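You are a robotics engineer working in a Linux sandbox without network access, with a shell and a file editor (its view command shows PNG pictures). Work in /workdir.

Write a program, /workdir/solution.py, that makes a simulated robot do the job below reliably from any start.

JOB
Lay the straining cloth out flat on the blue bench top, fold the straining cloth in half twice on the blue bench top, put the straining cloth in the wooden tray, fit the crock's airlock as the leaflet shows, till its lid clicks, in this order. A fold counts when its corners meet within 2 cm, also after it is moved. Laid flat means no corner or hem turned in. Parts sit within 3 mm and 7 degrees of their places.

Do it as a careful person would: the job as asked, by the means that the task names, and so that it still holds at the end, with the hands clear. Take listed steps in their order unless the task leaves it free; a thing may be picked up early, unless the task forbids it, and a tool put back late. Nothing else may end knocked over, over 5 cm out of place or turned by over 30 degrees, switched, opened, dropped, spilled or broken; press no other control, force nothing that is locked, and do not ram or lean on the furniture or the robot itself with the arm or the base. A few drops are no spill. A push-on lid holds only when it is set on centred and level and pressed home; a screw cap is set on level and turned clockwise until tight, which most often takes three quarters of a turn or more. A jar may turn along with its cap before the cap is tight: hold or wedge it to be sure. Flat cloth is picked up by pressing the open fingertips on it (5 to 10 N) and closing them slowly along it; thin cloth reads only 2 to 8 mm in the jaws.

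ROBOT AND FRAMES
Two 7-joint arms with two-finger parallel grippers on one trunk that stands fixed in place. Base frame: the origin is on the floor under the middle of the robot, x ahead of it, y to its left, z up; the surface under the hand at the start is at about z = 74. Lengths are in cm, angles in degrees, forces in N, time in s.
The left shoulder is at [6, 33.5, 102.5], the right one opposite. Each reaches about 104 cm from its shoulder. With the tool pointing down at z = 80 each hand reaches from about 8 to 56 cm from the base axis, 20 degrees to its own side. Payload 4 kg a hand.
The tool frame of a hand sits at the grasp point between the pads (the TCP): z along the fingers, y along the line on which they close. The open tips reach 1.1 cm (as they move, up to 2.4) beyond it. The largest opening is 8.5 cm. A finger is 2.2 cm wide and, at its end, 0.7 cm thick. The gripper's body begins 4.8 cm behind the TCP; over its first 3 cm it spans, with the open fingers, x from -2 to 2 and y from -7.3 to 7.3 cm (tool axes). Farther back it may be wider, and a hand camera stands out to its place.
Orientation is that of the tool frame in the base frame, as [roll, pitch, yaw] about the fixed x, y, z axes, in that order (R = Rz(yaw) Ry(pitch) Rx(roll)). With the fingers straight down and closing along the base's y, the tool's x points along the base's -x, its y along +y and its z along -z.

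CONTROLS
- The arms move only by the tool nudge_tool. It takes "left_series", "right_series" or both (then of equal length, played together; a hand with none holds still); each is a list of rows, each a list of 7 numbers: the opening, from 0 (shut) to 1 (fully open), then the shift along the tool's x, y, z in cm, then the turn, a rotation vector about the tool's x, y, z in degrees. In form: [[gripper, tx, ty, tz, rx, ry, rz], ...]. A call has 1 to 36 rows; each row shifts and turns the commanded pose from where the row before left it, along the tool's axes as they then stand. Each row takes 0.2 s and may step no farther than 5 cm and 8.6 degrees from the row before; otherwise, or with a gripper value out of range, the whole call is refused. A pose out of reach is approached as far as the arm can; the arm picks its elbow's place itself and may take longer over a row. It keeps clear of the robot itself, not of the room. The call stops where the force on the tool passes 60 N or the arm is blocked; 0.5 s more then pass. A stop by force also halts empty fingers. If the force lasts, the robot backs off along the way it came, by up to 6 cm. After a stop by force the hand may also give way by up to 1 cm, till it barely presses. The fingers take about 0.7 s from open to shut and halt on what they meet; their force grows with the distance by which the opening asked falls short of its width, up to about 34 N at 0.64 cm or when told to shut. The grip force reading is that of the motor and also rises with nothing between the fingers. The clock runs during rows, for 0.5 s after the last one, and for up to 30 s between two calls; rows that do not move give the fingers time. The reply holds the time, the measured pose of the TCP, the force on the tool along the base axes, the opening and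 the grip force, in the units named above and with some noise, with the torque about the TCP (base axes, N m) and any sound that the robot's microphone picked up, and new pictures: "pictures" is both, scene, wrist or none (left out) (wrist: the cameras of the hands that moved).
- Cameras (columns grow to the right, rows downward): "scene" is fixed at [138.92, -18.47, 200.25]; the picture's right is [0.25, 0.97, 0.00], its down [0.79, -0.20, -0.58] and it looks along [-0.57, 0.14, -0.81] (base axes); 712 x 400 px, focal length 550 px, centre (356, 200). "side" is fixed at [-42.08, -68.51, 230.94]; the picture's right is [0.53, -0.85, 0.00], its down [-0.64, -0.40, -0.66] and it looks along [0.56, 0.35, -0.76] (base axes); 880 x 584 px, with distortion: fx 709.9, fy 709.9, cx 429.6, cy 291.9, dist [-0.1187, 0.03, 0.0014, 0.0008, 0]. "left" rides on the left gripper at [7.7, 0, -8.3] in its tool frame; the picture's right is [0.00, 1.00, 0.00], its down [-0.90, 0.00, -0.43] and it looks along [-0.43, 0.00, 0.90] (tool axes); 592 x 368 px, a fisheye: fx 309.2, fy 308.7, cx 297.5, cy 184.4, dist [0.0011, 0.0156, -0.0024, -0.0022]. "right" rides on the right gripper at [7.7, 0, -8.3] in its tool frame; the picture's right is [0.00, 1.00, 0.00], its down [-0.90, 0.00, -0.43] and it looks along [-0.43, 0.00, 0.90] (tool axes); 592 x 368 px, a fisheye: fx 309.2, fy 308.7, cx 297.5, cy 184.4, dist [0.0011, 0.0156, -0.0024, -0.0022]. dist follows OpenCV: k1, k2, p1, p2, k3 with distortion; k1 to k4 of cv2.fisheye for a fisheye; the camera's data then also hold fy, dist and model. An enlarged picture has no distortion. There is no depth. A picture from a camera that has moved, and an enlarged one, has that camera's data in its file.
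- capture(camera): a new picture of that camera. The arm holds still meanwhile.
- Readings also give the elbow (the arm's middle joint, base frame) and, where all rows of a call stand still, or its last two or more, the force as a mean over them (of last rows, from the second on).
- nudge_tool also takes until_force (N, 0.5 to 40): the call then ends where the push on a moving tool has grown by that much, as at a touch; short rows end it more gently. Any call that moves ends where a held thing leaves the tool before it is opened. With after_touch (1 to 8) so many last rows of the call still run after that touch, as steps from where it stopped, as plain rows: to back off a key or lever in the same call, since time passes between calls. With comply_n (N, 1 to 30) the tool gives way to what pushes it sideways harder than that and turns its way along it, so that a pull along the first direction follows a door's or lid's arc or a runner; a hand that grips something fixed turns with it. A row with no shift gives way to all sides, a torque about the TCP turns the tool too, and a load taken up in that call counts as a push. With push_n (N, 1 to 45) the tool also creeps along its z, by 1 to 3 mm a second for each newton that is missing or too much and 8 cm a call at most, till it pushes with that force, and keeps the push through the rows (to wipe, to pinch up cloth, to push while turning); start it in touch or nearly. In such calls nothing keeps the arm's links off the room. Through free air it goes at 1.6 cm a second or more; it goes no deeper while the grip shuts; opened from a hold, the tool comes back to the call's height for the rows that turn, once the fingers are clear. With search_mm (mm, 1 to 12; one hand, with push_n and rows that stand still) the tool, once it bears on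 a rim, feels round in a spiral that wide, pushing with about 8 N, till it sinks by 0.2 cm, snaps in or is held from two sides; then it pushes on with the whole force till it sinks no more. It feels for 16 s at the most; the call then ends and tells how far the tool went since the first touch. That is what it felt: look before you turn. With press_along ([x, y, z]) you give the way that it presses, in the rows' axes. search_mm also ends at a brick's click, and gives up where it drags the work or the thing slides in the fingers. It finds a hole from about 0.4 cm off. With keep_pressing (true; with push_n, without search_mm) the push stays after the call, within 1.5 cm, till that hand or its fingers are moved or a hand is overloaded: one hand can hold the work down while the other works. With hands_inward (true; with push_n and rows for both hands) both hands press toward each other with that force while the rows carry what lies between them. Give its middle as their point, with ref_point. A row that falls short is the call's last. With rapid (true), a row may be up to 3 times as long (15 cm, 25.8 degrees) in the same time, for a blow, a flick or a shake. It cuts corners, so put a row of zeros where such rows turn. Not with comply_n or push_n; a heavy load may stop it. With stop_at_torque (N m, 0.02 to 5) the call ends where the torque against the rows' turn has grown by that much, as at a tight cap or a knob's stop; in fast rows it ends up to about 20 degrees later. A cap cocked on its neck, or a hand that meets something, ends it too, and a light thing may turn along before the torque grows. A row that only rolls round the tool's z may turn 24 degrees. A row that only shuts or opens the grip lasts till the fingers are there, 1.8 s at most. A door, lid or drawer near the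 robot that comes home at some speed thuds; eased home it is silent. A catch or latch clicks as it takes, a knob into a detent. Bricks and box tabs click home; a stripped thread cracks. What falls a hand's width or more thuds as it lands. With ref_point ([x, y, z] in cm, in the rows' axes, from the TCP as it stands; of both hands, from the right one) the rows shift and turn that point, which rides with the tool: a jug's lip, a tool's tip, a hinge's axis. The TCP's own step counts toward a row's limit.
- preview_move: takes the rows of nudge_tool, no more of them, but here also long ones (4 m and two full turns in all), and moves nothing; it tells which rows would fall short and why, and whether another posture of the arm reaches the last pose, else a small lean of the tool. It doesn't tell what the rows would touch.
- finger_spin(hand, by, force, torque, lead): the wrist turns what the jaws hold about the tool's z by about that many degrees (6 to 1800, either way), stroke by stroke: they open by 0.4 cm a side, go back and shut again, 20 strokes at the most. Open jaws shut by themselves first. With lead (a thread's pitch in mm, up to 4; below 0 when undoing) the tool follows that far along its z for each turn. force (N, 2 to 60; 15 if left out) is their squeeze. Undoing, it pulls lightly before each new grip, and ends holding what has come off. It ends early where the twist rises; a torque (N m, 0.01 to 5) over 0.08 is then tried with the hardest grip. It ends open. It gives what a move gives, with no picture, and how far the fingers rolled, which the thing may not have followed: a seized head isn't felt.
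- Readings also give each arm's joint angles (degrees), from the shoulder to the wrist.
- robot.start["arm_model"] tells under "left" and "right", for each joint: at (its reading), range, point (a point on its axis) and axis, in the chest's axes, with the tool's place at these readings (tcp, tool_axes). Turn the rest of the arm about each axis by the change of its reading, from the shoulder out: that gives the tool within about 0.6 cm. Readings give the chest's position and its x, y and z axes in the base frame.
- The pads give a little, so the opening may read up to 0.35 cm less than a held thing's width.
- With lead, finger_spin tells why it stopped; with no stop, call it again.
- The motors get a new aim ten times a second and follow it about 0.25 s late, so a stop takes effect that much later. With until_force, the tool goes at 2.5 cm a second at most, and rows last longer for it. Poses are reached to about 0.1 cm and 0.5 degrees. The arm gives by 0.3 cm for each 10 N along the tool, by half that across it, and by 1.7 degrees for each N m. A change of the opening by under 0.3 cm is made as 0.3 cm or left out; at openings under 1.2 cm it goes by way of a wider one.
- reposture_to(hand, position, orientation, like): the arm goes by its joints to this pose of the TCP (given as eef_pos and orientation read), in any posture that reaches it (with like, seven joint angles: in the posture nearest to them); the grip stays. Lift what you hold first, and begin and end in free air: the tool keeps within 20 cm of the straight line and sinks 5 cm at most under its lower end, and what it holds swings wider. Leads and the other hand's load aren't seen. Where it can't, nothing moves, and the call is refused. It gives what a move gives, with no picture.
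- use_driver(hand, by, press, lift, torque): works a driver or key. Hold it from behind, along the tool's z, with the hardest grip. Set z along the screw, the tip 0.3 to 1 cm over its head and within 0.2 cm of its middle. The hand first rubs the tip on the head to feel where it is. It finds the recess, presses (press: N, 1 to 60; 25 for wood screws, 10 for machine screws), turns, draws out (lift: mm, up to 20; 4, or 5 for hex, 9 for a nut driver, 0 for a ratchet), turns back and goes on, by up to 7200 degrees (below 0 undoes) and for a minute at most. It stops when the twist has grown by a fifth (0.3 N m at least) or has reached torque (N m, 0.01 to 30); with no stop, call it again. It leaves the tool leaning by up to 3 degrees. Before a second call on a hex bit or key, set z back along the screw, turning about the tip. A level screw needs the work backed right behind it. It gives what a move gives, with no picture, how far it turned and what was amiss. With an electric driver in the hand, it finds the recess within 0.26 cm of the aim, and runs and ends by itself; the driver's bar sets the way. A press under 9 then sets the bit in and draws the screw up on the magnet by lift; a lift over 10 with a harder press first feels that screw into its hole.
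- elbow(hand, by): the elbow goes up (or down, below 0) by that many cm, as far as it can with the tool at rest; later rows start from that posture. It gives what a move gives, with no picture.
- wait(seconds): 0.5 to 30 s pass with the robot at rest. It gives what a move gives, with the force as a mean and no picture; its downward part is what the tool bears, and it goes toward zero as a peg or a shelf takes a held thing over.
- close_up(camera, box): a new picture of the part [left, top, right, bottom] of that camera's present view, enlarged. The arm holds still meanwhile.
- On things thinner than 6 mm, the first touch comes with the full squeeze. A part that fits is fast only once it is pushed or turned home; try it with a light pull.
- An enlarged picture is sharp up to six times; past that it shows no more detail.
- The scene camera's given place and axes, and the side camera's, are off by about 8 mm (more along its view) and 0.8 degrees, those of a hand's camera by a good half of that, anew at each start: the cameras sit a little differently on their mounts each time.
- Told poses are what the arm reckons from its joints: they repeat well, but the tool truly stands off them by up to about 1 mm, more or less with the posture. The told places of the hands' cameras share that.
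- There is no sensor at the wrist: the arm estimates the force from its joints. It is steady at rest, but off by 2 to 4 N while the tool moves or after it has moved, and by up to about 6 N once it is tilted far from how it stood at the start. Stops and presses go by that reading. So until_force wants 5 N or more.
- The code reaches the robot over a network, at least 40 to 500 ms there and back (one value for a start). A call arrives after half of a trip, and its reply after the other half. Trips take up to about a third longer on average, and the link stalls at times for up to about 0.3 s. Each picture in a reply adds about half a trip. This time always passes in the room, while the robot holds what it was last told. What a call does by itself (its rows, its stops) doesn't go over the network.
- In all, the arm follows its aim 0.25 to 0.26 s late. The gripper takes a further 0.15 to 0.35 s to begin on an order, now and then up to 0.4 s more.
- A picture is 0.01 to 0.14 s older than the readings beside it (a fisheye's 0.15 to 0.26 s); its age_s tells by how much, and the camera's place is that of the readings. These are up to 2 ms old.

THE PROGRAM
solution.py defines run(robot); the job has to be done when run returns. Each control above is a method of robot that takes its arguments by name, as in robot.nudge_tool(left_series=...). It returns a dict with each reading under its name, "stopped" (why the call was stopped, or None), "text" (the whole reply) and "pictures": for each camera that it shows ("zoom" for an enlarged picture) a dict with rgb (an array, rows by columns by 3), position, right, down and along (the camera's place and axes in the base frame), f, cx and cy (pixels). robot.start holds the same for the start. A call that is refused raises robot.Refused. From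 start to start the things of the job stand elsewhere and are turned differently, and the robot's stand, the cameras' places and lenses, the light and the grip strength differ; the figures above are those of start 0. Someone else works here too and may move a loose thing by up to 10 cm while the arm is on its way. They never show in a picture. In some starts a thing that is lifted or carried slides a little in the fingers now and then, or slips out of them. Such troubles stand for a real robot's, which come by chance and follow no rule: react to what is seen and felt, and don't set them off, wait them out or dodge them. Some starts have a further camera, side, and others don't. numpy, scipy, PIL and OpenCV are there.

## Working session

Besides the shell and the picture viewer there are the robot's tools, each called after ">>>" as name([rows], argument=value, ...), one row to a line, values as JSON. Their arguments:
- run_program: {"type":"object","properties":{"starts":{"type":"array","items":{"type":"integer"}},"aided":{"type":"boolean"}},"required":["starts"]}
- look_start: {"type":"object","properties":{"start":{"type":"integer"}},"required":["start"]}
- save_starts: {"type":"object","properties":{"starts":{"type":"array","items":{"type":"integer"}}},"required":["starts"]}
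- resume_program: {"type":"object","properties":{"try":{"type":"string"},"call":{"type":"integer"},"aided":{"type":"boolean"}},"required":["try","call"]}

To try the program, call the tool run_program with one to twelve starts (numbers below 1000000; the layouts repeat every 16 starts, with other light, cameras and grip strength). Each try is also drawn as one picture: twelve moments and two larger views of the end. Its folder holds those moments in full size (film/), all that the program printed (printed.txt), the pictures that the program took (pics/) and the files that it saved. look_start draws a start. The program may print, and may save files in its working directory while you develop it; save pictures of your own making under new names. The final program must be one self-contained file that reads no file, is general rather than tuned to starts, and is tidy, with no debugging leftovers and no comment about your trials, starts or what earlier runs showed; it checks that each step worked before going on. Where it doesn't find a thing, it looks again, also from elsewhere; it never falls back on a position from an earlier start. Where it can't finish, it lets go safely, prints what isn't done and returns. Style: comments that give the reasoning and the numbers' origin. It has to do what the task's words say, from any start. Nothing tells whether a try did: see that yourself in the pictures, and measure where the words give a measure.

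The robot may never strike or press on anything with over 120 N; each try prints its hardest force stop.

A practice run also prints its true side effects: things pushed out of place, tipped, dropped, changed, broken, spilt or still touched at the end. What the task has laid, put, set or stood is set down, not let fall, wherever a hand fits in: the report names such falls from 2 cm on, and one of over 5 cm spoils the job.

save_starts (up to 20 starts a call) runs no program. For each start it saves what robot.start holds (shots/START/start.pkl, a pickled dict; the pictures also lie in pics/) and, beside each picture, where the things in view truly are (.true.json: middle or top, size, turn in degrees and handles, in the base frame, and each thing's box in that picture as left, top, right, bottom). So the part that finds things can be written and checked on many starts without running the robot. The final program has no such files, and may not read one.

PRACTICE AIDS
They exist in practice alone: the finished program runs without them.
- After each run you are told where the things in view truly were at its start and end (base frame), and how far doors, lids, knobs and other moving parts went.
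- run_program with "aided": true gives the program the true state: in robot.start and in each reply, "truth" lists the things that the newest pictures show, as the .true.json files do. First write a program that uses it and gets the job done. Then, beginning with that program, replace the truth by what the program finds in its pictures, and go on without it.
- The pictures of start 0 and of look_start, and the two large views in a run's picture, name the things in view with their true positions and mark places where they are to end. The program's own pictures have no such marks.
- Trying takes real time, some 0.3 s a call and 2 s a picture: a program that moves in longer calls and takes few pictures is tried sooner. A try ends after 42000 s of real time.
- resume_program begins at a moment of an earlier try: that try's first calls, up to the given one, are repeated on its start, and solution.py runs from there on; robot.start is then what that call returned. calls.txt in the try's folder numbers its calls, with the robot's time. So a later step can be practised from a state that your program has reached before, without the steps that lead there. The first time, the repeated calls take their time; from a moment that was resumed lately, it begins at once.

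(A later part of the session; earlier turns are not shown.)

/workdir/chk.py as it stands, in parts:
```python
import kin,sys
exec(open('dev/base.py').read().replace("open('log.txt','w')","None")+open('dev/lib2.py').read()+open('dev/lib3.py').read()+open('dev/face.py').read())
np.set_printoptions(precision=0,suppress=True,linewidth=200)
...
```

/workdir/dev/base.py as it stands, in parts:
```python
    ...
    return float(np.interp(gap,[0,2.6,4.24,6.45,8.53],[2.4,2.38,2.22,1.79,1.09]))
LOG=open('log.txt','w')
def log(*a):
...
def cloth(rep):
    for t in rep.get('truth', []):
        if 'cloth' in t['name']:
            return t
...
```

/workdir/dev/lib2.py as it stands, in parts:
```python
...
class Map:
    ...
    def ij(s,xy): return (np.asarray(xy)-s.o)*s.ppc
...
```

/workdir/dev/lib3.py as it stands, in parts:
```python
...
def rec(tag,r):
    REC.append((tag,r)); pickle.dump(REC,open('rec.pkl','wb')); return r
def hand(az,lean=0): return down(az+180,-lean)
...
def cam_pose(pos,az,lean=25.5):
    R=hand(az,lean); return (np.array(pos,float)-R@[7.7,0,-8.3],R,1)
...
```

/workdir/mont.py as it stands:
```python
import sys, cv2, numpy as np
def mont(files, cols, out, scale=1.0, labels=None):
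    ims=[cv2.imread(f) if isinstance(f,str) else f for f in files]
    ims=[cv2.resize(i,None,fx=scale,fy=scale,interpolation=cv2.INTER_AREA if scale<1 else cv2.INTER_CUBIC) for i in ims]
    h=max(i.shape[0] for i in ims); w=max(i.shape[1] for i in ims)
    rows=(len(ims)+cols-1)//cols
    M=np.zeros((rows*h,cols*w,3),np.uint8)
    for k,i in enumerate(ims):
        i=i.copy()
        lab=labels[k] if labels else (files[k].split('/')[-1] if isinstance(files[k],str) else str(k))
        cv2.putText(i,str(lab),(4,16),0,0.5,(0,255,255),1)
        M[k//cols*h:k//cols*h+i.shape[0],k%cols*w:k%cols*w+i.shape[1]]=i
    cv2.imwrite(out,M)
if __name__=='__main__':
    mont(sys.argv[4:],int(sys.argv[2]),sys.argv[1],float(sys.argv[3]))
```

```bash
cd /workdir; cat runs/014_start3/log.txt | cut -c1-420; ls runs/014_start3 runs/014_start3/pics; python3 mont.py v/a.png 3 0.6 runs/014_start3/k*.png; python3 -c "
import cv2;print(cv2.imread('v/a.png').shape)"
```

```text
slid l t 178.5 [40.03, -16.98, 76.52] [180, 0, 45] F [0.2, 3.2, 5.7] gap 0.0 18.5 
slid r t 178.5 [63.93, -17.09, 76.67] [180, 0, 45] F [-0.1, 0.2, 3.3] gap 0.0 18.0 
LOOK turned t 184.0 [[35.0, -7.6, 74.7], [69.2, -7.4, 74.4], [69.1, -7.9, 74.1], [35.2, -7.7, 72.8]] top 75.3 open 0.51
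{'name': 'straining cloth', 'centre': [51.7, -16.7, 74.1], 'corners': [[35.0, -7.6, 74.7], [34.9, -26.8, 72.7], [68.7, -27.0, 75.1], [69.2, -7.4, 74.4]], 'top_z': 75.3, 'own_corners': [[35.0, -7.6, 74.7], [69.2, -7.4, 74.4], [69.1, -7.9, 74.1], [35.2, -7.7, 72.8]], 'lies_open': 0.51}
  J pre ('l', [33, 69, 10, 134, -131, 85, 103]) ('r', [-73, 78, -40, 122, -16, 30, 53])
   in [[35.0, -7.6, 74.7], [69.2, -7.4, 74.4], [69.1, -7.9, 74.1], [35.2, -7.7, 72.8]] 75.3 l=8.50/0 r=8.50/0
faced l t 195.1 [35.69, -8.62, 75.27] [117, 0, 10] F [-3.7, 3.9, -0.1] gap 0.32 23.0 
faced r t 195.1 [35.61, -25.86, 75.23] [-116, 0, -10] F [-4.1, -7.2, 4.9] gap 0.28 22.1 
   grasped [[35.1, -7.9, 75.7], [69.2, -7.4, 74.4], [69.1, -7.9, 74.1], [34.8, -9.0, 75.0]] 75.7 l=0.32/23 r=0.28/22
s 1.25 {'left': array([ 64.95, -10.65]), 'right': array([ 64.95, -23.75])}
   pulled [[32.2, -7.8, 76.3], [66.3, -6.7, 74.4], [66.3, -7.2, 74.1], [32.0, -9.0, 75.6]] 76.3 l=0.32/22 r=0.28/23
  J pulled ('l', [38, 67, 6, 136, -138, 84, 102]) ('r', [-74, 79, -41, 129, -16, 23, 54])
   half [[49.0, -7.8, 91.1], [66.2, -6.7, 74.4], [66.1, -7.2, 74.1], [49.0, -9.4, 91.2]] 91.2 l=0.32/22 r=0.28/22
  J half ('l', [12, 46, -8, 106, -89, 53, -42]) ('r', [-40, 50, -23, 100, -44, 68, -48])
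   down [[65.3, -8.7, 77.7], [66.2, -6.7, 74.4], [66.2, -7.3, 74.1], [66.2, -9.8, 76.8]] 77.7 l=0.32/22 r=0.32/22
  J down ('l', [27, 70, 16, 51, -60, 66, -162]) ('r', [-8, 65, 5, 62, -42, 74, -140])
down l t 204.4 [65.09, -9.3, 77.02] [-142, 0, 170] F [-0.5, -0.4, 1.5] gap 0.32 22.7 
down r t 204.4 [65.16, -25.15, 76.78] [142, 0, -170] F [0.8, 0.3, 3.1] gap 0.32 22.9 
   free [[66.3, -7.5, 74.9], [66.2, -6.7, 74.4], [66.2, -7.2, 74.1], [66.2, -8.7, 76.1]] 76.2 l=2.03/0 r=1.99/0
  J upright ('l', [27, 44, 5, 54, -13, 78, -22]) ('r', [-20, 38, -20, 68, 2, 76, 3])
LOOK fold2 t 216.4 [[66.3, -7.5, 74.9], [66.2, -6.7, 74.4], [66.2, -7.2, 74.1], [66.2, -8.7, 76.1]] top 76.2 open 0.26
{'name': 'straining cloth', 'centre': [58.3, -16.5, 74.4], 'corners': [[49.8, -7.1, 75.7], [49.4, -26.8, 74.8], [66.5, -26.5, 74.5], [66.2, -6.7, 74.4]], 'top_z': 76.2, 'own_corners': [[66.3, -7.5, 74.9], [66.2, -6.7, 74.4], [66.2, -7.2, 74.1], [66.2, -8.7, 76.1]], 'lies_open': 0.26}
runs/014_start3:
calls.txt
film
film.png
k191_in.png
k195_grasped.png
k196_pulled.png
k200_half.png
k204_down.png
k208_free.png
log.txt
pics
printed.txt
rec.pkl
solution.py

runs/014_start3/pics:
087_zoom.json
087_zoom.png
096_zoom.json
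096_zoom.png
100_scene.json
100_scene.png
101_zoom.json
101_zoom.png
103_zoom.json
103_zoom.png
105_zoom.json
105_zoom.png
107_zoom.json
107_zoom.png
110_zoom.json
110_zoom.png
112_zoom.json
112_zoom.png
116_zoom.json
116_zoom.png
(480, 1281, 3)
```

View /workdir/v/a.png

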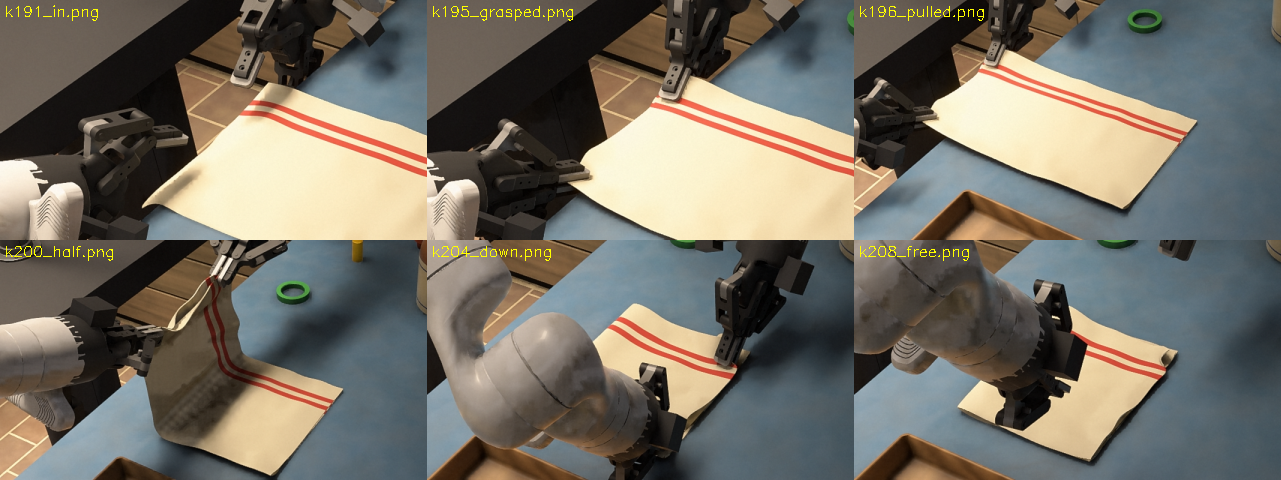

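```bash
cd /workdir; python3 mont.py v/a.png 2 0.9 runs/014_start3/pics/096_zoom.png runs/014_start3/pics/116_zoom.png runs/014_start3/k191_in.png runs/014_start3/k195_grasped.png;  python3 -c "
import cv2;print(cv2.imread('v/a.png').shape)"; tail -32 runs/014_start3/calls.txt
```

```text
(1066, 1282, 3)
57 154.7 s nudge_tool
58 154.8 s capture
59 159.3 s nudge_tool
60 159.4 s capture
61 163.0 s nudge_tool
62 166.4 s nudge_tool
63 167.4 s nudge_tool
64 167.5 s close_up
65 168.4 s nudge_tool
66 171.5 s nudge_tool
67 172.5 s nudge_tool
68 178.5 s nudge_tool
69 180.0 s nudge_tool
70 184.0 s nudge_tool
71 184.1 s close_up
72 190.0 s nudge_tool
73 191.4 s nudge_tool
74 191.5 s capture
75 191.7 s close_up
76 195.1 s nudge_tool
77 195.2 s close_up
78 196.5 s nudge_tool
79 196.7 s close_up
80 200.6 s nudge_tool
81 200.7 s close_up
82 204.4 s nudge_tool
83 204.5 s close_up
84 208.0 s nudge_tool
85 208.2 s close_up
86 213.2 s nudge_tool
87 216.4 s nudge_tool
88 216.6 s close_up
```

View /workdir/v/a.png

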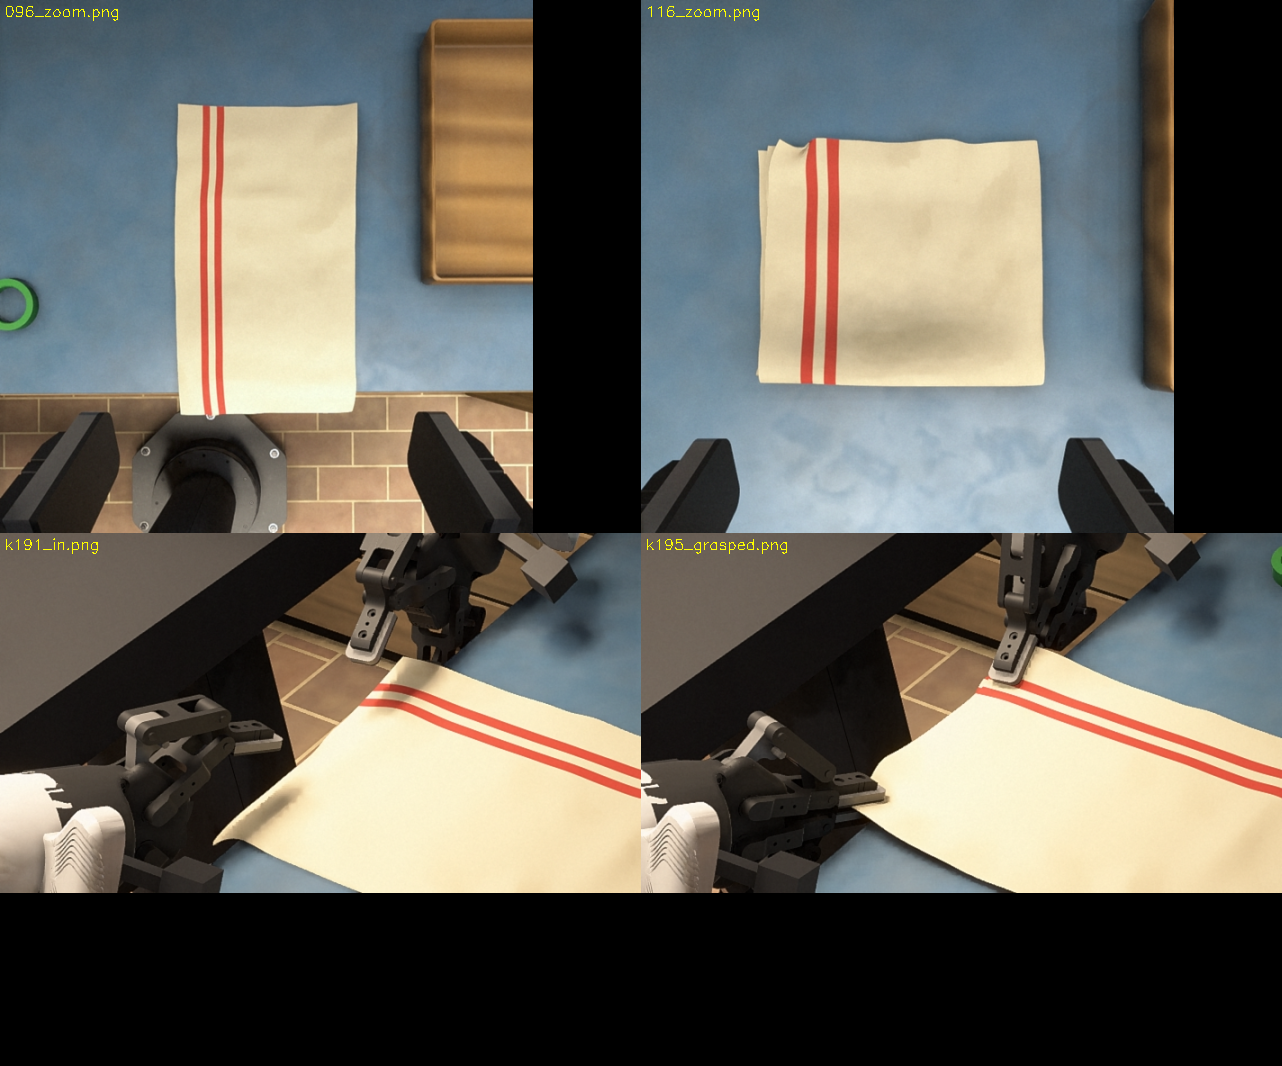

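```bash
cd /workdir; python3 - <<'E'
import pickle,json,glob,numpy as np
D=pickle.load(open('shots/0/start.pkl','rb'))
print(D['arm_model']['left']['range'],D['arm_model']['right']['range'])
print(D.keys())
for i in range(16):
    T={}
    for f in glob.glob('shots/%d/pics/*.true.json'%i):
        j=json.load(open(f)); j=j if isinstance(j,list) else j.get('things',j)
        for t in j: T[t['name']+('_top' if 'top' in t else '')]=t
    for r in glob.glob('runs/0*_start%d/rec.pkl'%i):
        if '011' in r or '012' in r or '006' in r:
            for tag,q in pickle.load(open(r,'rb'))[:10]:
                for t in q.get('truth',[]): T.setdefault(t['name']+('_top' if 'top' in t else ''),t)
    b=T['blue bench top_top']['top']; e=b[0]-34; yb=b[1]
    f=lambda n:('(%3.0f,%3.0f)'%(T[n]['centre'][0]-e,T[n]['centre'][1]-yb) if n in T else '   --    ')
    print(i,'edge %.0f yb %5.1f'%(e,yb),*[n.split()[-1]+f(n) for n in ('straining cloth','wooden tray','cider crock','green neck ring','rubber bung','airlock cup','yellow float','red airlock lid','drilled block','airlock leaflet')],T.get('wooden tray',{}).get('yaw'))
E
ls shots/0 shots/0/pics
```

```text
[[-175.0, 175.0], [-126.0, 126.0], [-175.0, 175.0], [2.0, 145.0], [-175.0, 175.0], [-117.0, 117.0], [-175.0, 175.0]] [[-175.0, 175.0], [-126.0, 126.0], [-175.0, 175.0], [2.0, 145.0], [-175.0, 175.0], [-117.0, 117.0], [-175.0, 175.0]]
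dict_keys(['stopped', 'text', 'time', 'left_eef_pos', 'left_orientation', 'left_contact_force', 'left_ft_torque', 'left_finger_gap', 'left_gripper_force', 'left_joint angles', 'left_elbow', 'right_eef_pos', 'right_orientation', 'right_contact_force', 'right_ft_torque', 'right_finger_gap', 'right_gripper_force', 'right_joint angles', 'right_elbow', 'chest position', 'chest axes', 'pictures', 'arm_model'])
0 edge 38 yb  -9.9 cloth( 13, -3) tray( 27,-27) crock( 25, 27) ring(  5, 51) bung( 17, 42) cup(  9, 32) float( 24, 14) lid( 20, 52) block(  8, 41) leaflet( 49, 35) -82.0
1 edge 33 yb   0.1 cloth( 20, -4) tray( 24,-36) crock( 38, 23) ring( 18, 28) bung( 26, 36) cup( 15, 14) float( 14, 36) lid( 30, 49) block(  8, 41) leaflet( 57, 38) -85.0
2 edge 38 yb  -4.9 cloth( 16, -5) tray( 22,-39) crock( 36, 21) ring( 18, 25) bung( 23, 34) cup( 12, 20) float( 26, 40) lid( 25, 47) block(  8, 41) leaflet   --     -63.0
3 edge 38 yb  -4.9 cloth( 20,  3) tray( 24,-34) crock( 33, 26) ring(  9, 16) bung( 22, 41) cup( 26, 52) float( 13, 31) lid( 15, 51) block(  8, 41) leaflet( 53, 28) -114.0
4 edge 38 yb   0.1 cloth( 17,  1) tray( 20,-33) crock( 35, 21) ring( 12, 16) bung( 31, 45) cup( 22, 32) float( 21, 25) lid( 18, 43) block(  8, 41) leaflet   --     -94.0
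5 edge 38 yb   0.1 cloth( 16, -1) tray( 20,-33) crock( 32, 44) ring( 12, 29) bung( 20, 52) cup( 28, 14) float( 31, 25) lid( 14, 22) block(  8, 41) leaflet( 52, 31) -102.0
6 edge 33 yb   0.1 cloth( 21, -2) tray( 26,-31) crock( 30, 32) ring(  3, 33) bung(  2, 20) cup( 12, 32) float(  4, 26) lid( 14, 15) block(  8, 41) leaflet   --     -84.0
7 edge 43 yb   5.1 cloth( 15,  4) tray( 27,-37) crock( 28, 34) ring( 13, 33) bung( 12, 52) cup( 12, 21) float( 14, 16) lid( 24, 50) block(  8, 41) leaflet( 51, 35) -63.0
8 edge 38 yb  -9.9 cloth( 21,  2) tray( 30,-37) crock( 28, 26) ring( 13, 24) bung( 10, 13) cup( 19, 40) float( 23, 55) lid( 35, 46) block(  8, 41) leaflet( 54, 32) -108.0
9 edge 38 yb  -9.9 cloth( 25,  1) tray( 26,-42) crock( 35, 28) ring( 23, 50) bung( 18, 39) cup( 34, 45) float(  3, 32) lid( 22, 30) block(  8, 41) leaflet   --     -71.0
10 edge 38 yb   0.1 cloth( 19,  2) tray( 32,-40) crock( 35, 27) ring(  5, 50) bung( 20, 42) cup(  5, 27) float( 32, 48) lid( 21, 29) block(  8, 41) leaflet   --     -66.0
11 edge 33 yb -14.9 cloth( 18, -2) tray( 20,-28) crock( 37, 22) ring( 13, 49) bung( 24, 49) cup( 17, 15) float( 24, 39) lid( 16, 23) block(  8, 41) leaflet( 57, 40) -102.0
12 edge 43 yb  -9.9 cloth( 22,  2) tray( 31,-33) crock( 29, 28) ring( 15, 38) bung( 16, 27) cup( 29, 48) float(  5, 47) lid( 18, 54) block(  8, 41) leaflet( 52, 38) -89.0
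13 edge 33 yb  -4.9 cloth( 17, -3) tray( 29,-36) crock( 35, 21) ring( 20, 13) bung(  3, 33) cup( 25, 34) float( 26, 57) lid( 17, 35) block(  8, 41) leaflet( 55, 34) -105.0
14 edge 43 yb  -4.9 cloth( 15, -2) tray( 28,-43) crock( 26, 17) ring( 25, 41) bung(  7, 54) cup(  7, 29) float( 25, 48) lid( 20, 32) block(  8, 41) leaflet( 52, 35) -100.0
shots/0:
pics
start.pkl

shots/0/pics:
000_left.json
000_left.png
000_left.true.json
000_right.json
000_right.png
000_right.true.json
000_scene.json
000_scene.png
000_scene.true.json
000_side.json
000_side.png
000_side.true.jsonTraceback (most recent call last):
  File "<stdin>", line 14, in <module>
KeyError: 'blue bench top_top'
```

```bash
cd /workdir; python3 - <<'E'
import sys,pickle,glob
exec(open('dev/base.py').read().replace("open('log.txt','w')","None")+open('dev/lib2.py').read()); from mont import *
ims=[];labs=[]
for tag in ('pass0','pass1','pass2','pass3','pass4'):
  for s in (0,1,3,4,5,8,11,14):
    R=dict(pickle.load(open('runs/012_start%d/rec.pkl'%s,'rb'))); labs.append('%d %s'%(s,tag[-1])); px=160
    if tag not in R or not cloth(R[tag]): ims.append(np.zeros((px,px,3),np.uint8)); continue
    r=R[tag]; t=cloth(r); M=Map(list(r['pictures'].values())[0],t['centre'],26,ppc=px/52); im=M.im[:,:,::-1].copy()[:px,:px]
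    for i,q in enumerate(t['own_corners']): cv2.circle(im,M.ij(q[:2])[::-1].astype(int),1,(255,0,255),-1)
    ims.append(im)
mont(ims,8,'v/a.png',1,labs)
E
for s in 0 4 14; do echo == $s; grep -E "LOOK|SEEN|PASS|PINCH|LOST|taut|laid|FLAT" runs/012_start$s/log.txt | cut -c1-150; done
```

```text
== 0
LOOK pass0 t 38.8 [[45.2, -5.8, 74.1], [41.4, -16.4, 74.7], [50.7, -24.7, 74.1], [53.1, -5.4, 75.2]] top 80.2 open 0.23
 SEEN 0.23 L18.3 (1.4|6.1) (5.9|5.8) L6.4 (3.3|4.0) (5.9|0.2)
 PASS far True U 0 shake 0
PINCH heap 0 style 1 gap0 4.0 push 7 | l=1.24/1 r=1.21/2 | l=0.27/4 r=0.41/12 dt 11.3
 taut 23.4 l=0.32/4 r=0.36/33
 laid l=0.27/5 r=0.36/34
LOOK pass1 t 80.5 [[46.7, -16.9, 74.1], [58.3, -31.9, 74.4], [77.0, -35.5, 74.1], [74.5, -8.1, 74.6]] top 79.9 open 0.59
 SEEN 0.61 L35.9 (0.8|0.3) (1.5|3.6) L14.9 (4.4|3.6) (6.7|11.2)
 PASS far False U 1 shake 1
PINCH corner 0 style 0 gap0 4.0 push 7 | l=0.24/5 r=0.27/15 | l=0.20/27 r=0.27/14 dt 6.1
 taut 32.2 l=0.20/27 r=0.27/14
 laid l=0.20/27 r=0.27/14
LOOK pass2 t 121.0 [[41.5, -0.4, 74.1], [65.3, -18.1, 75.0], [39.4, -36.3, 77.6], [67.6, -25.8, 74.1]] top 77.7 open 0.42
 SEEN 0.40 L27.6 (0.2|0.6) (1.2|1.1)
 PASS far True U 0 shake 0
PINCH heap 0 style 0 gap0 4.0 push 7 | l=0.00/26 r=0.56/5 | l=0.00/26 r=0.41/33 dt 14.1
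PINCH heap 1 style 0 gap0 4.8 push 8 | l=0.20/33 | l=0.20/33 dt 6.7
 taut 25.5 l=0.24/34 r=0.48/34
 laid l=0.24/33 r=0.44/34
LOOK pass3 t 175.0 [[47.3, -2.2, 74.1], [55.2, -25.4, 74.7], [80.0, -33.2, 75.9], [72.4, -7.8, 74.1]] top 78.4 open 0.72
 SEEN 0.75 L29.8 (1.0|0.3) (7.0|8.8) L2.0 (4.6|6.7) (1.7|1.3)
 PASS far False U 1 shake 0
PINCH corner 0 style 0 gap0 4.0 push 7 | l=0.24/14 r=0.27/33 | l=0.24/29 r=0.27/33 dt 5.9
 taut 28.2 l=0.24/28 r=0.24/34
 laid l=0.24/28 r=0.27/33
LOOK pass4 t 210.8 [[40.2, -2.5, 74.1], [42.5, -28.0, 75.1], [63.6, -41.5, 75.1], [75.0, -12.7, 74.1]] top 77.8 open 0.83
 SEEN 0.84 L29.9 (1.9|0.4) (5.7|9.3) L28.2 (0.1|0.5) (2.4|4.4)
 PASS far True U 1 shake 0
PINCH corner 0 style 0 gap0 4.0 push 7 | l=0.20/34 r=0.41/6 | l=0.20/33 r=0.27/34 dt 5.4
 taut 21.5 l=0.20/34 r=0.24/34
 laid l=0.20/34 r=0.24/34
LOOK pass5 t 247.1 [[40.9, -2.8, 74.1], [41.4, -37.1, 74.1], [76.6, -34.8, 76.8], [79.3, -3.8, 74.1]] top 76.8 open 0.94
 SEEN 0.96 L34.3 (1.2|0.2) (0.2|0.0) L30.0 (2.1|0.5) (0.8|1.0)
FLAT False 5 -13.0
LOOK iron t 260.1 [[40.9, -2.8, 74.1], [41.4, -37.1, 74.1], [79.4, -35.7, 75.7], [79.3, -3.8, 74.1]] top 75.8 open 0.95
PINCH mid1 0 style 0 gap0 4.4 push 7 | l=0.59/4 r=0.56/3 | l=0.27/11 r=0.27/5 dt 15.9
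 laid l=0.27/10 r=0.27/5
LOOK fold1 t 300.9 [[59.5, -1.0, 74.8], [59.8, -35.3, 74.6], [59.9, -35.8, 75.1], [59.8, -1.8, 74.7]] top 75.2 open 0.51
PINCH mid2 0 style 1 gap0 5.2 push 9 | l=1.16/3 r=1.21/2 | l=0.27/8 r=0.27/5 dt 10.4
PINCH mid2 1 style 0 gap0 6.0 push 10 | l=0.48/3 r=1.24/29 | l=0.36/33 r=1.24/28 dt 13.4
 laid l=0.41/33 r=1.21/28
LOOK fold2 t 366.1 [[44.3, -22.5, 74.4], [51.0, -24.7, 74.5], [59.4, -20.8, 75.0], [57.5, -21.2, 74.1]] top 77.9 open 0.27
== 4
LOOK pass0 t 37.5 [[48.2, 7.1, 74.1], [43.9, -2.7, 75.1], [55.7, -9.5, 74.1], [66.9, 6.8, 74.1]] top 80.8 open 0.29
 SEEN 0.27 L18.8 (2.1|2.2) (1.9|0.5) L7.2 (2.5|5.5) (6.6|3.9)
 PASS far True U 0 shake 1
PINCH heap 0 style 0 gap0 4.0 push 7 | l=0.72/8 r=0.24/36 | l=0.45/6 r=0.19/36 dt 15.8
 taut 28.9 l=0.24/37 r=0.19/36
 laid l=0.24/36 r=0.19/36
LOOK pass1 t 86.5 [[45.9, 5.3, 74.1], [46.1, -25.9, 74.1], [71.2, -25.0, 74.1], [78.1, 3.8, 74.1]] top 76.9 open 0.76
 SEEN 0.76 L32.1 (0.1|1.5) (0.1|0.2) L2.3 (3.5|4.3) (3.7|0.9)
 PASS far False U 0 shake 0
PINCH corner 0 style 0 gap0 4.0 push 7 | l=0.19/36 r=0.19/36 | l=0.19/36 r=0.19/36 dt 4.8
 taut 29.2 l=0.19/36 r=0.16/37
 laid l=0.19/36 r=0.16/36
LOOK pass2 t 118.4 [[39.5, 6.1, 74.1], [40.0, -24.5, 74.1], [79.0, -23.8, 74.1], [77.3, 7.9, 74.1]] top 76.6 open 0.96
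 SEEN 0.97 L33.3 (1.7|0.6) (0.4|0.7) L32.2 (0.6|1.5) (0.5|0.1)
 PASS far True U 1 shake 0
PINCH corner 0 style 1 gap0 4.0 push 7 | l=1.20/0 r=1.25/1 | l=0.24/36 r=0.24/13 dt 9.7
 taut 23.7 l=0.24/37 r=0.19/12
 laid l=0.24/36 r=0.19/12
LOOK pass3 t 157.2 [[40.9, 7.9, 74.5], [40.9, -25.4, 74.1], [79.2, -26.0, 74.1], [78.6, 7.4, 74.1]] top 75.9 open 0.98
 SEEN 0.98 L33.3 (0.3|0.2) (0.5|0.3) L33.2 (1.5|1.0) (0.8|1.1)
FLAT True 3 -15.690000000000005
PINCH mid1 0 style 0 gap0 4.4 push 7 | l=0.19/37 r=0.24/32 | l=0.19/36 r=0.24/31 dt 10.7
 laid l=0.19/36 r=0.24/32
LOOK fold1 t 188.7 [[58.2, 8.6, 74.1], [59.8, -25.6, 74.3], [59.7, -27.2, 74.1], [61.7, 6.2, 74.2]] top 75.7 open 0.52
PINCH mid2 0 style 0 gap0 5.2 push 9 | l=0.56/4 r=0.61/5 | l=0.29/4 r=0.32/6 dt 16.1
PINCH mid2 1 style 0 gap0 6.0 push 10 | l=0.72/6 r=0.51/30 | l=0.35/14 r=0.51/29 dt 16.9
PINCH mid2 2 style 0 gap0 6.8 push 10 | l=0.64/6 | l=0.40/12 dt 15.5
 laid l=0.40/12 r=0.32/22
LOOK fold2 t 280.5 [[57.8, -12.7, 74.1], [56.0, -12.8, 74.5], [56.9, -13.2, 75.0], [61.8, -4.1, 74.1]] top 76.9 open 0.26
== 14
LOOK pass0 t 33.7 [[55.2, 2.0, 74.1], [47.2, -4.5, 74.3], [55.0, -16.2, 74.1], [63.0, -7.8, 80.3]] top 81.7 open 0.24
 SEEN 0.23 L15.3 (3.2|8.3) (6.7|6.8) L6.5 (3.0|4.4) (3.2|0.1)
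 PASS far True U 0 shake 1
PINCH heap 0 style 0 gap0 4.0 push 7 | l=0.40/9 r=0.20/40 | l=0.36/29 r=0.20/40 dt 11.9
 taut 20.3 l=0.32/29 r=0.00/33
LOST l=0.32/29 r=0.00/33
LOOK pass1 t 67.8 [[56.1, -3.7, 74.1], [59.3, -11.4, 74.1], [59.4, -12.7, 75.5], [61.3, -8.9, 82.7]] top 82.7 open 0.14
 SEEN 0.14 L4.7 (1.9|2.8) (5.3|5.4)
 PASS far True U 0 shake 1
PINCH heap 0 style 0 gap0 4.0 push 7 | l=0.40/40 r=0.68/14 | l=0.40/40 r=0.68/20 dt 14.7
 taut 17.0 l=0.29/41 r=0.43/40
 laid l=0.29/40 r=0.40/40
LOOK pass2 t 116.8 [[77.2, -6.9, 75.3], [61.9, -4.1, 74.1], [63.8, -25.7, 74.1], [79.0, -31.4, 74.1]] top 78.2 open 0.44
 SEEN 0.43 L19.1 (4.8|7.4) (0.3|0.4) L7.8 (3.0|8.0) (6.1|5.7)
 PASS far True U 0 shake 0
PINCH heap 0 style 0 gap0 4.0 push 7 | l=0.43/7 r=0.20/40 | l=0.32/24 r=0.20/40 dt 15.8
 taut 7.5 l=0.32/40 r=0.20/40
 laid l=0.29/40 r=0.20/41
LOOK pass3 t 157.7 [[39.4, -11.6, 0.1], [51.0, -0.7, 0.2], [25.2, -4.4, 0.8], [18.1, -22.7, 0.1]] top 5.4 open 0.34
```

View /workdir/v/a.png

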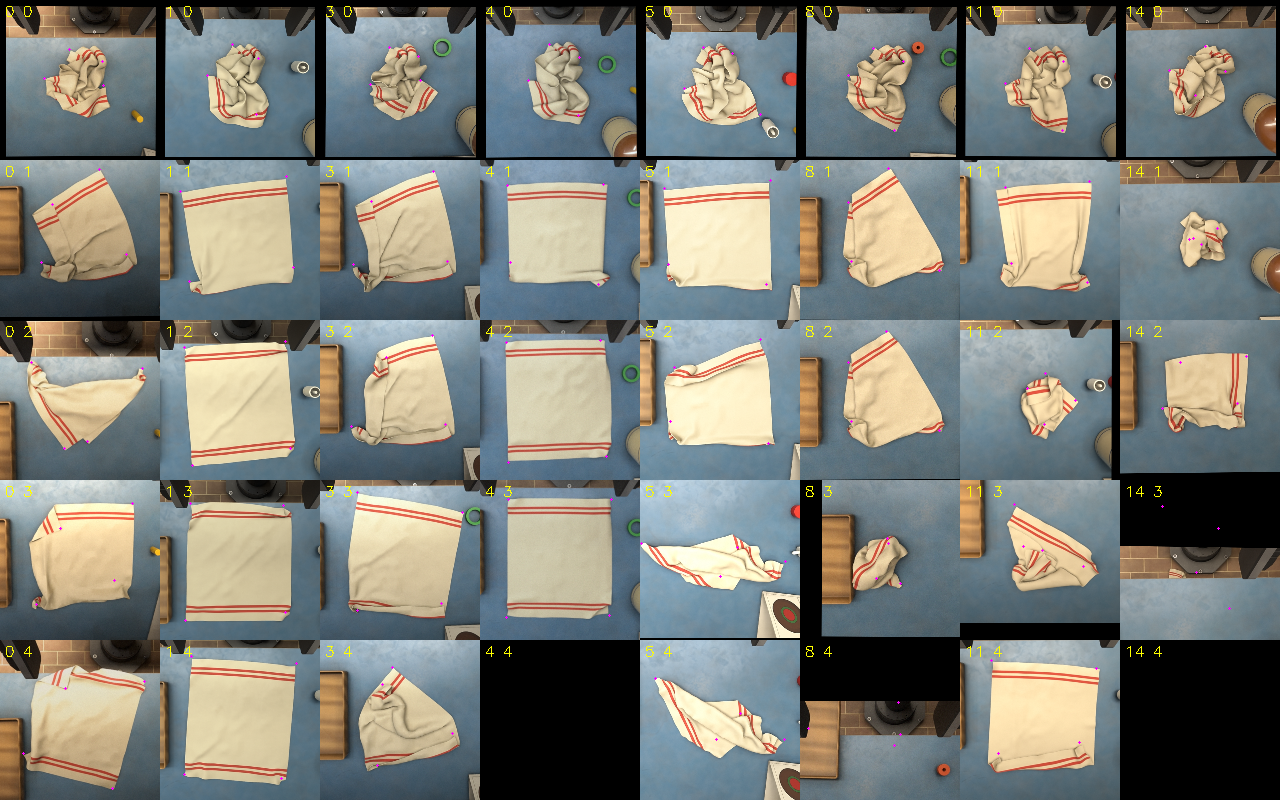

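```bash
cd /workdir; cat shots/0/pics/000_left.json; echo; python3 - <<'E'
import json,pickle,numpy as np
from scipy.spatial.transform import Rotation as Rot
for i in range(16):
    D=pickle.load(open('shots/%d/start.pkl'%i,'rb')); o=[]
    for h in ('left','right'):
        p=D['pictures'][h]; R=Rot.from_euler('xyz',D[h+'_orientation'],degrees=True).as_matrix()
        o.append((np.round(R.T@(np.array(p['position'])-D[h+'_eef_pos']),2).tolist(),np.round(R.T@p['along'],3).tolist(),round(p['f']),p['rgb'].shape[:2],D[h+'_finger_gap']))
    print(i,o[0],o[1][2:])
E
python3 mont.py v/a.png 2 1 shots/0/pics/000_left.png shots/5/pics/000_right.png shots/7/pics/000_left.png shots/11/pics/000_right.png
```

```text
{"position": [34.98, 17.15, 118.04], "right": [-0.0021, 1.0, -0.0004], "down": [0.9041, 0.0022, 0.4274], "along": [0.4274, 0.0005, -0.9041], "f": 309.2, "cx": 297.5, "cy": 184.4, "fy": 308.7, "dist": [0.0011, 0.0156, -0.0024, -0.0022], "model": "fisheye", "age_s": 0.212}
0 ([7.67, -0.06, -8.31], [-0.429, -0.002, 0.903], 309, (368, 592), 8.52) (309, (368, 592), 8.52)
1 ([7.77, 0.1, -8.32], [-0.43, -0.001, 0.903], 309, (368, 592), 8.52) (309, (368, 592), 8.52)
2 ([7.81, 0.04, -8.34], [-0.431, 0.001, 0.902], 309, (368, 592), 8.53) (309, (368, 592), 8.53)
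3 ([7.59, -0.01, -8.34], [-0.432, -0.0, 0.902], 309, (368, 592), 8.5) (309, (368, 592), 8.5)
4 ([7.66, 0.08, -8.33], [-0.429, 0.001, 0.903], 309, (368, 592), 8.51) (309, (368, 592), 8.51)
5 ([7.73, -0.09, -8.33], [-0.431, 0.001, 0.902], 309, (368, 592), 8.53) (309, (368, 592), 8.53)
6 ([7.61, 0.02, -8.33], [-0.429, 0.002, 0.903], 309, (368, 592), 8.53) (309, (368, 592), 8.53)
7 ([7.63, -0.09, -8.33], [-0.43, 0.0, 0.903], 309, (368, 592), 8.52) (309, (368, 592), 8.52)
8 ([7.55, -0.06, -8.32], [-0.43, 0.0, 0.903], 309, (368, 592), 8.52) (309, (368, 592), 8.52)
9 ([7.82, -0.04, -8.35], [-0.43, 0.002, 0.903], 309, (368, 592), 8.52) (309, (368, 592), 8.52)
10 ([7.67, 0.07, -8.34], [-0.431, 0.001, 0.902], 309, (368, 592), 8.51) (309, (368, 592), 8.51)
11 ([7.77, -0.05, -8.32], [-0.428, -0.0, 0.904], 309, (368, 592), 8.51) (309, (368, 592), 8.51)
12 ([7.79, -0.0, -8.33], [-0.429, 0.002, 0.903], 309, (368, 592), 8.52) (309, (368, 592), 8.52)
13 ([7.61, 0.02, -8.35], [-0.431, -0.0, 0.902], 309, (368, 592), 8.53) (309, (368, 592), 8.53)
14 ([7.61, 0.04, -8.33], [-0.43, 0.0, 0.903], 309, (368, 592), 8.51) (309, (368, 592), 8.51)
15 ([7.74, 0.08, -8.32], [-0.431, -0.001, 0.902], 309, (368, 592), 8.51) (309, (368, 592), 8.51)
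```

View /workdir/v/a.png

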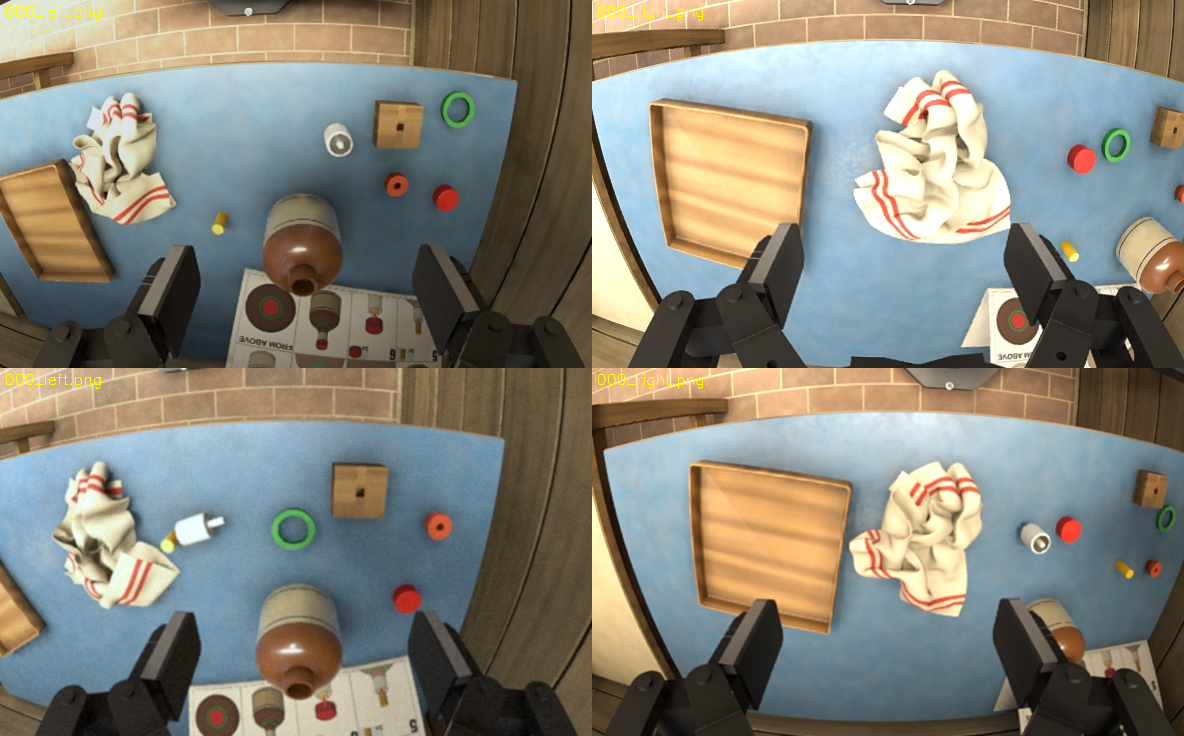

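```bash
mkdir -p /workdir/src; cd /workdir; cat > src/a_geom.py <<'E'
"""Lay the straining cloth flat, fold it twice, put it in the tray, then fit the crock's airlock.

Everything is found with the two hand cameras. Lengths are in cm, angles in degrees, forces in N, in the base frame.
"""
import math

import cv2
import numpy as np
from scipy import ndimage as ndi
from scipy.cluster.hierarchy import fcluster, linkage
from scipy.optimize import least_squares
from scipy.spatial.transform import Rotation as Rot

HANDS = ('left', 'right')
SIDE = {'left': 1, 'right': -1}
UP = np.array([0, 0, 1.0])

# From the robot's description.
TOP = 74.0                              # the bench top
OPEN = 8.5                              # largest opening
TIP = 2.4                               # shut fingertips beyond the tool point
FINGER_HALF, FINGER_THICK = 1.1, 0.7
CAMERA = np.array([7.7, 0, -8.3])       # hand camera in the tool frame
CAMERA_TILT = 25.5                      # its axis against the fingers
# From the arm model: the wrist lies 31 cm behind the tool point; the elbow's range keeps it 24 to 73.5 cm
# from the shoulder, and a few cm are kept in hand at either end.
WRIST, NEAREST, FARTHEST = 31.0, 29.0, 69.0


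class Trouble(Exception):
    """A step did not do what it should."""


# ---------------------------------------------------------------- geometry

def unit(v):
    v = np.asarray(v, float)
    return v / (np.linalg.norm(v) + 1e-9)


def heading(angle):
    return np.array([math.cos(math.radians(angle)), math.sin(math.radians(angle))])


def angle_of(v):
    return math.degrees(math.atan2(v[1], v[0]))


def wrap(angle, period=360):
    return (angle + period / 2) % period - period / 2


def across(v):
    """v turned a quarter to the left."""
    return np.array([-v[1], v[0]])


def turned(axis, angle):
    return Rot.from_rotvec(unit(axis) * angle, degrees=True).as_matrix()


def spun(v, angle):
    return np.asarray(v) @ turned(UP, angle)[:2, :2].T


def distance(a, b):
    return float(np.linalg.norm(np.asarray(a) - np.asarray(b)))


def shoulder(hand):
    return np.array([6, 33.5 * SIDE[hand], 102.5])


def downward(azimuth=0.0, lean=0.0):
    """Fingers down, leaning toward the azimuth; the camera is behind them and looks that way too."""
    return turned(UP, azimuth) @ turned([0, 1, 0], -lean) @ np.diag([-1.0, 1, -1]) @ np.diag([1.0, 1, 1])
E
python3 - <<'E'
exec(open('/workdir/dev/base.py').read().replace("open('log.txt','w')","None")+open('/workdir/dev/lib2.py').read()+open('/workdir/dev/lib3.py').read())
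np.set_printoptions(precision=2,suppress=True)
print(hand(0,0)); print(hand(0,25)); print(hand(30,0)); print(cam_pose([50,0,120],0))
E
```

```text
[[ 1. -0. -0.]
 [-0. -1.  0.]
 [-0.  0. -1.]]
[[ 0.91 -0.    0.42]
 [-0.   -1.   -0.  ]
 [ 0.42  0.   -0.91]]
[[ 0.87  0.5  -0.  ]
 [ 0.5  -0.87 -0.  ]
 [-0.    0.   -1.  ]]
(array([ 46.62,   0.  , 109.19]), array([[ 0.9 , -0.  ,  0.43],
       [-0.  , -1.  , -0.  ],
       [ 0.43,  0.  , -0.9 ]]), 1)
```

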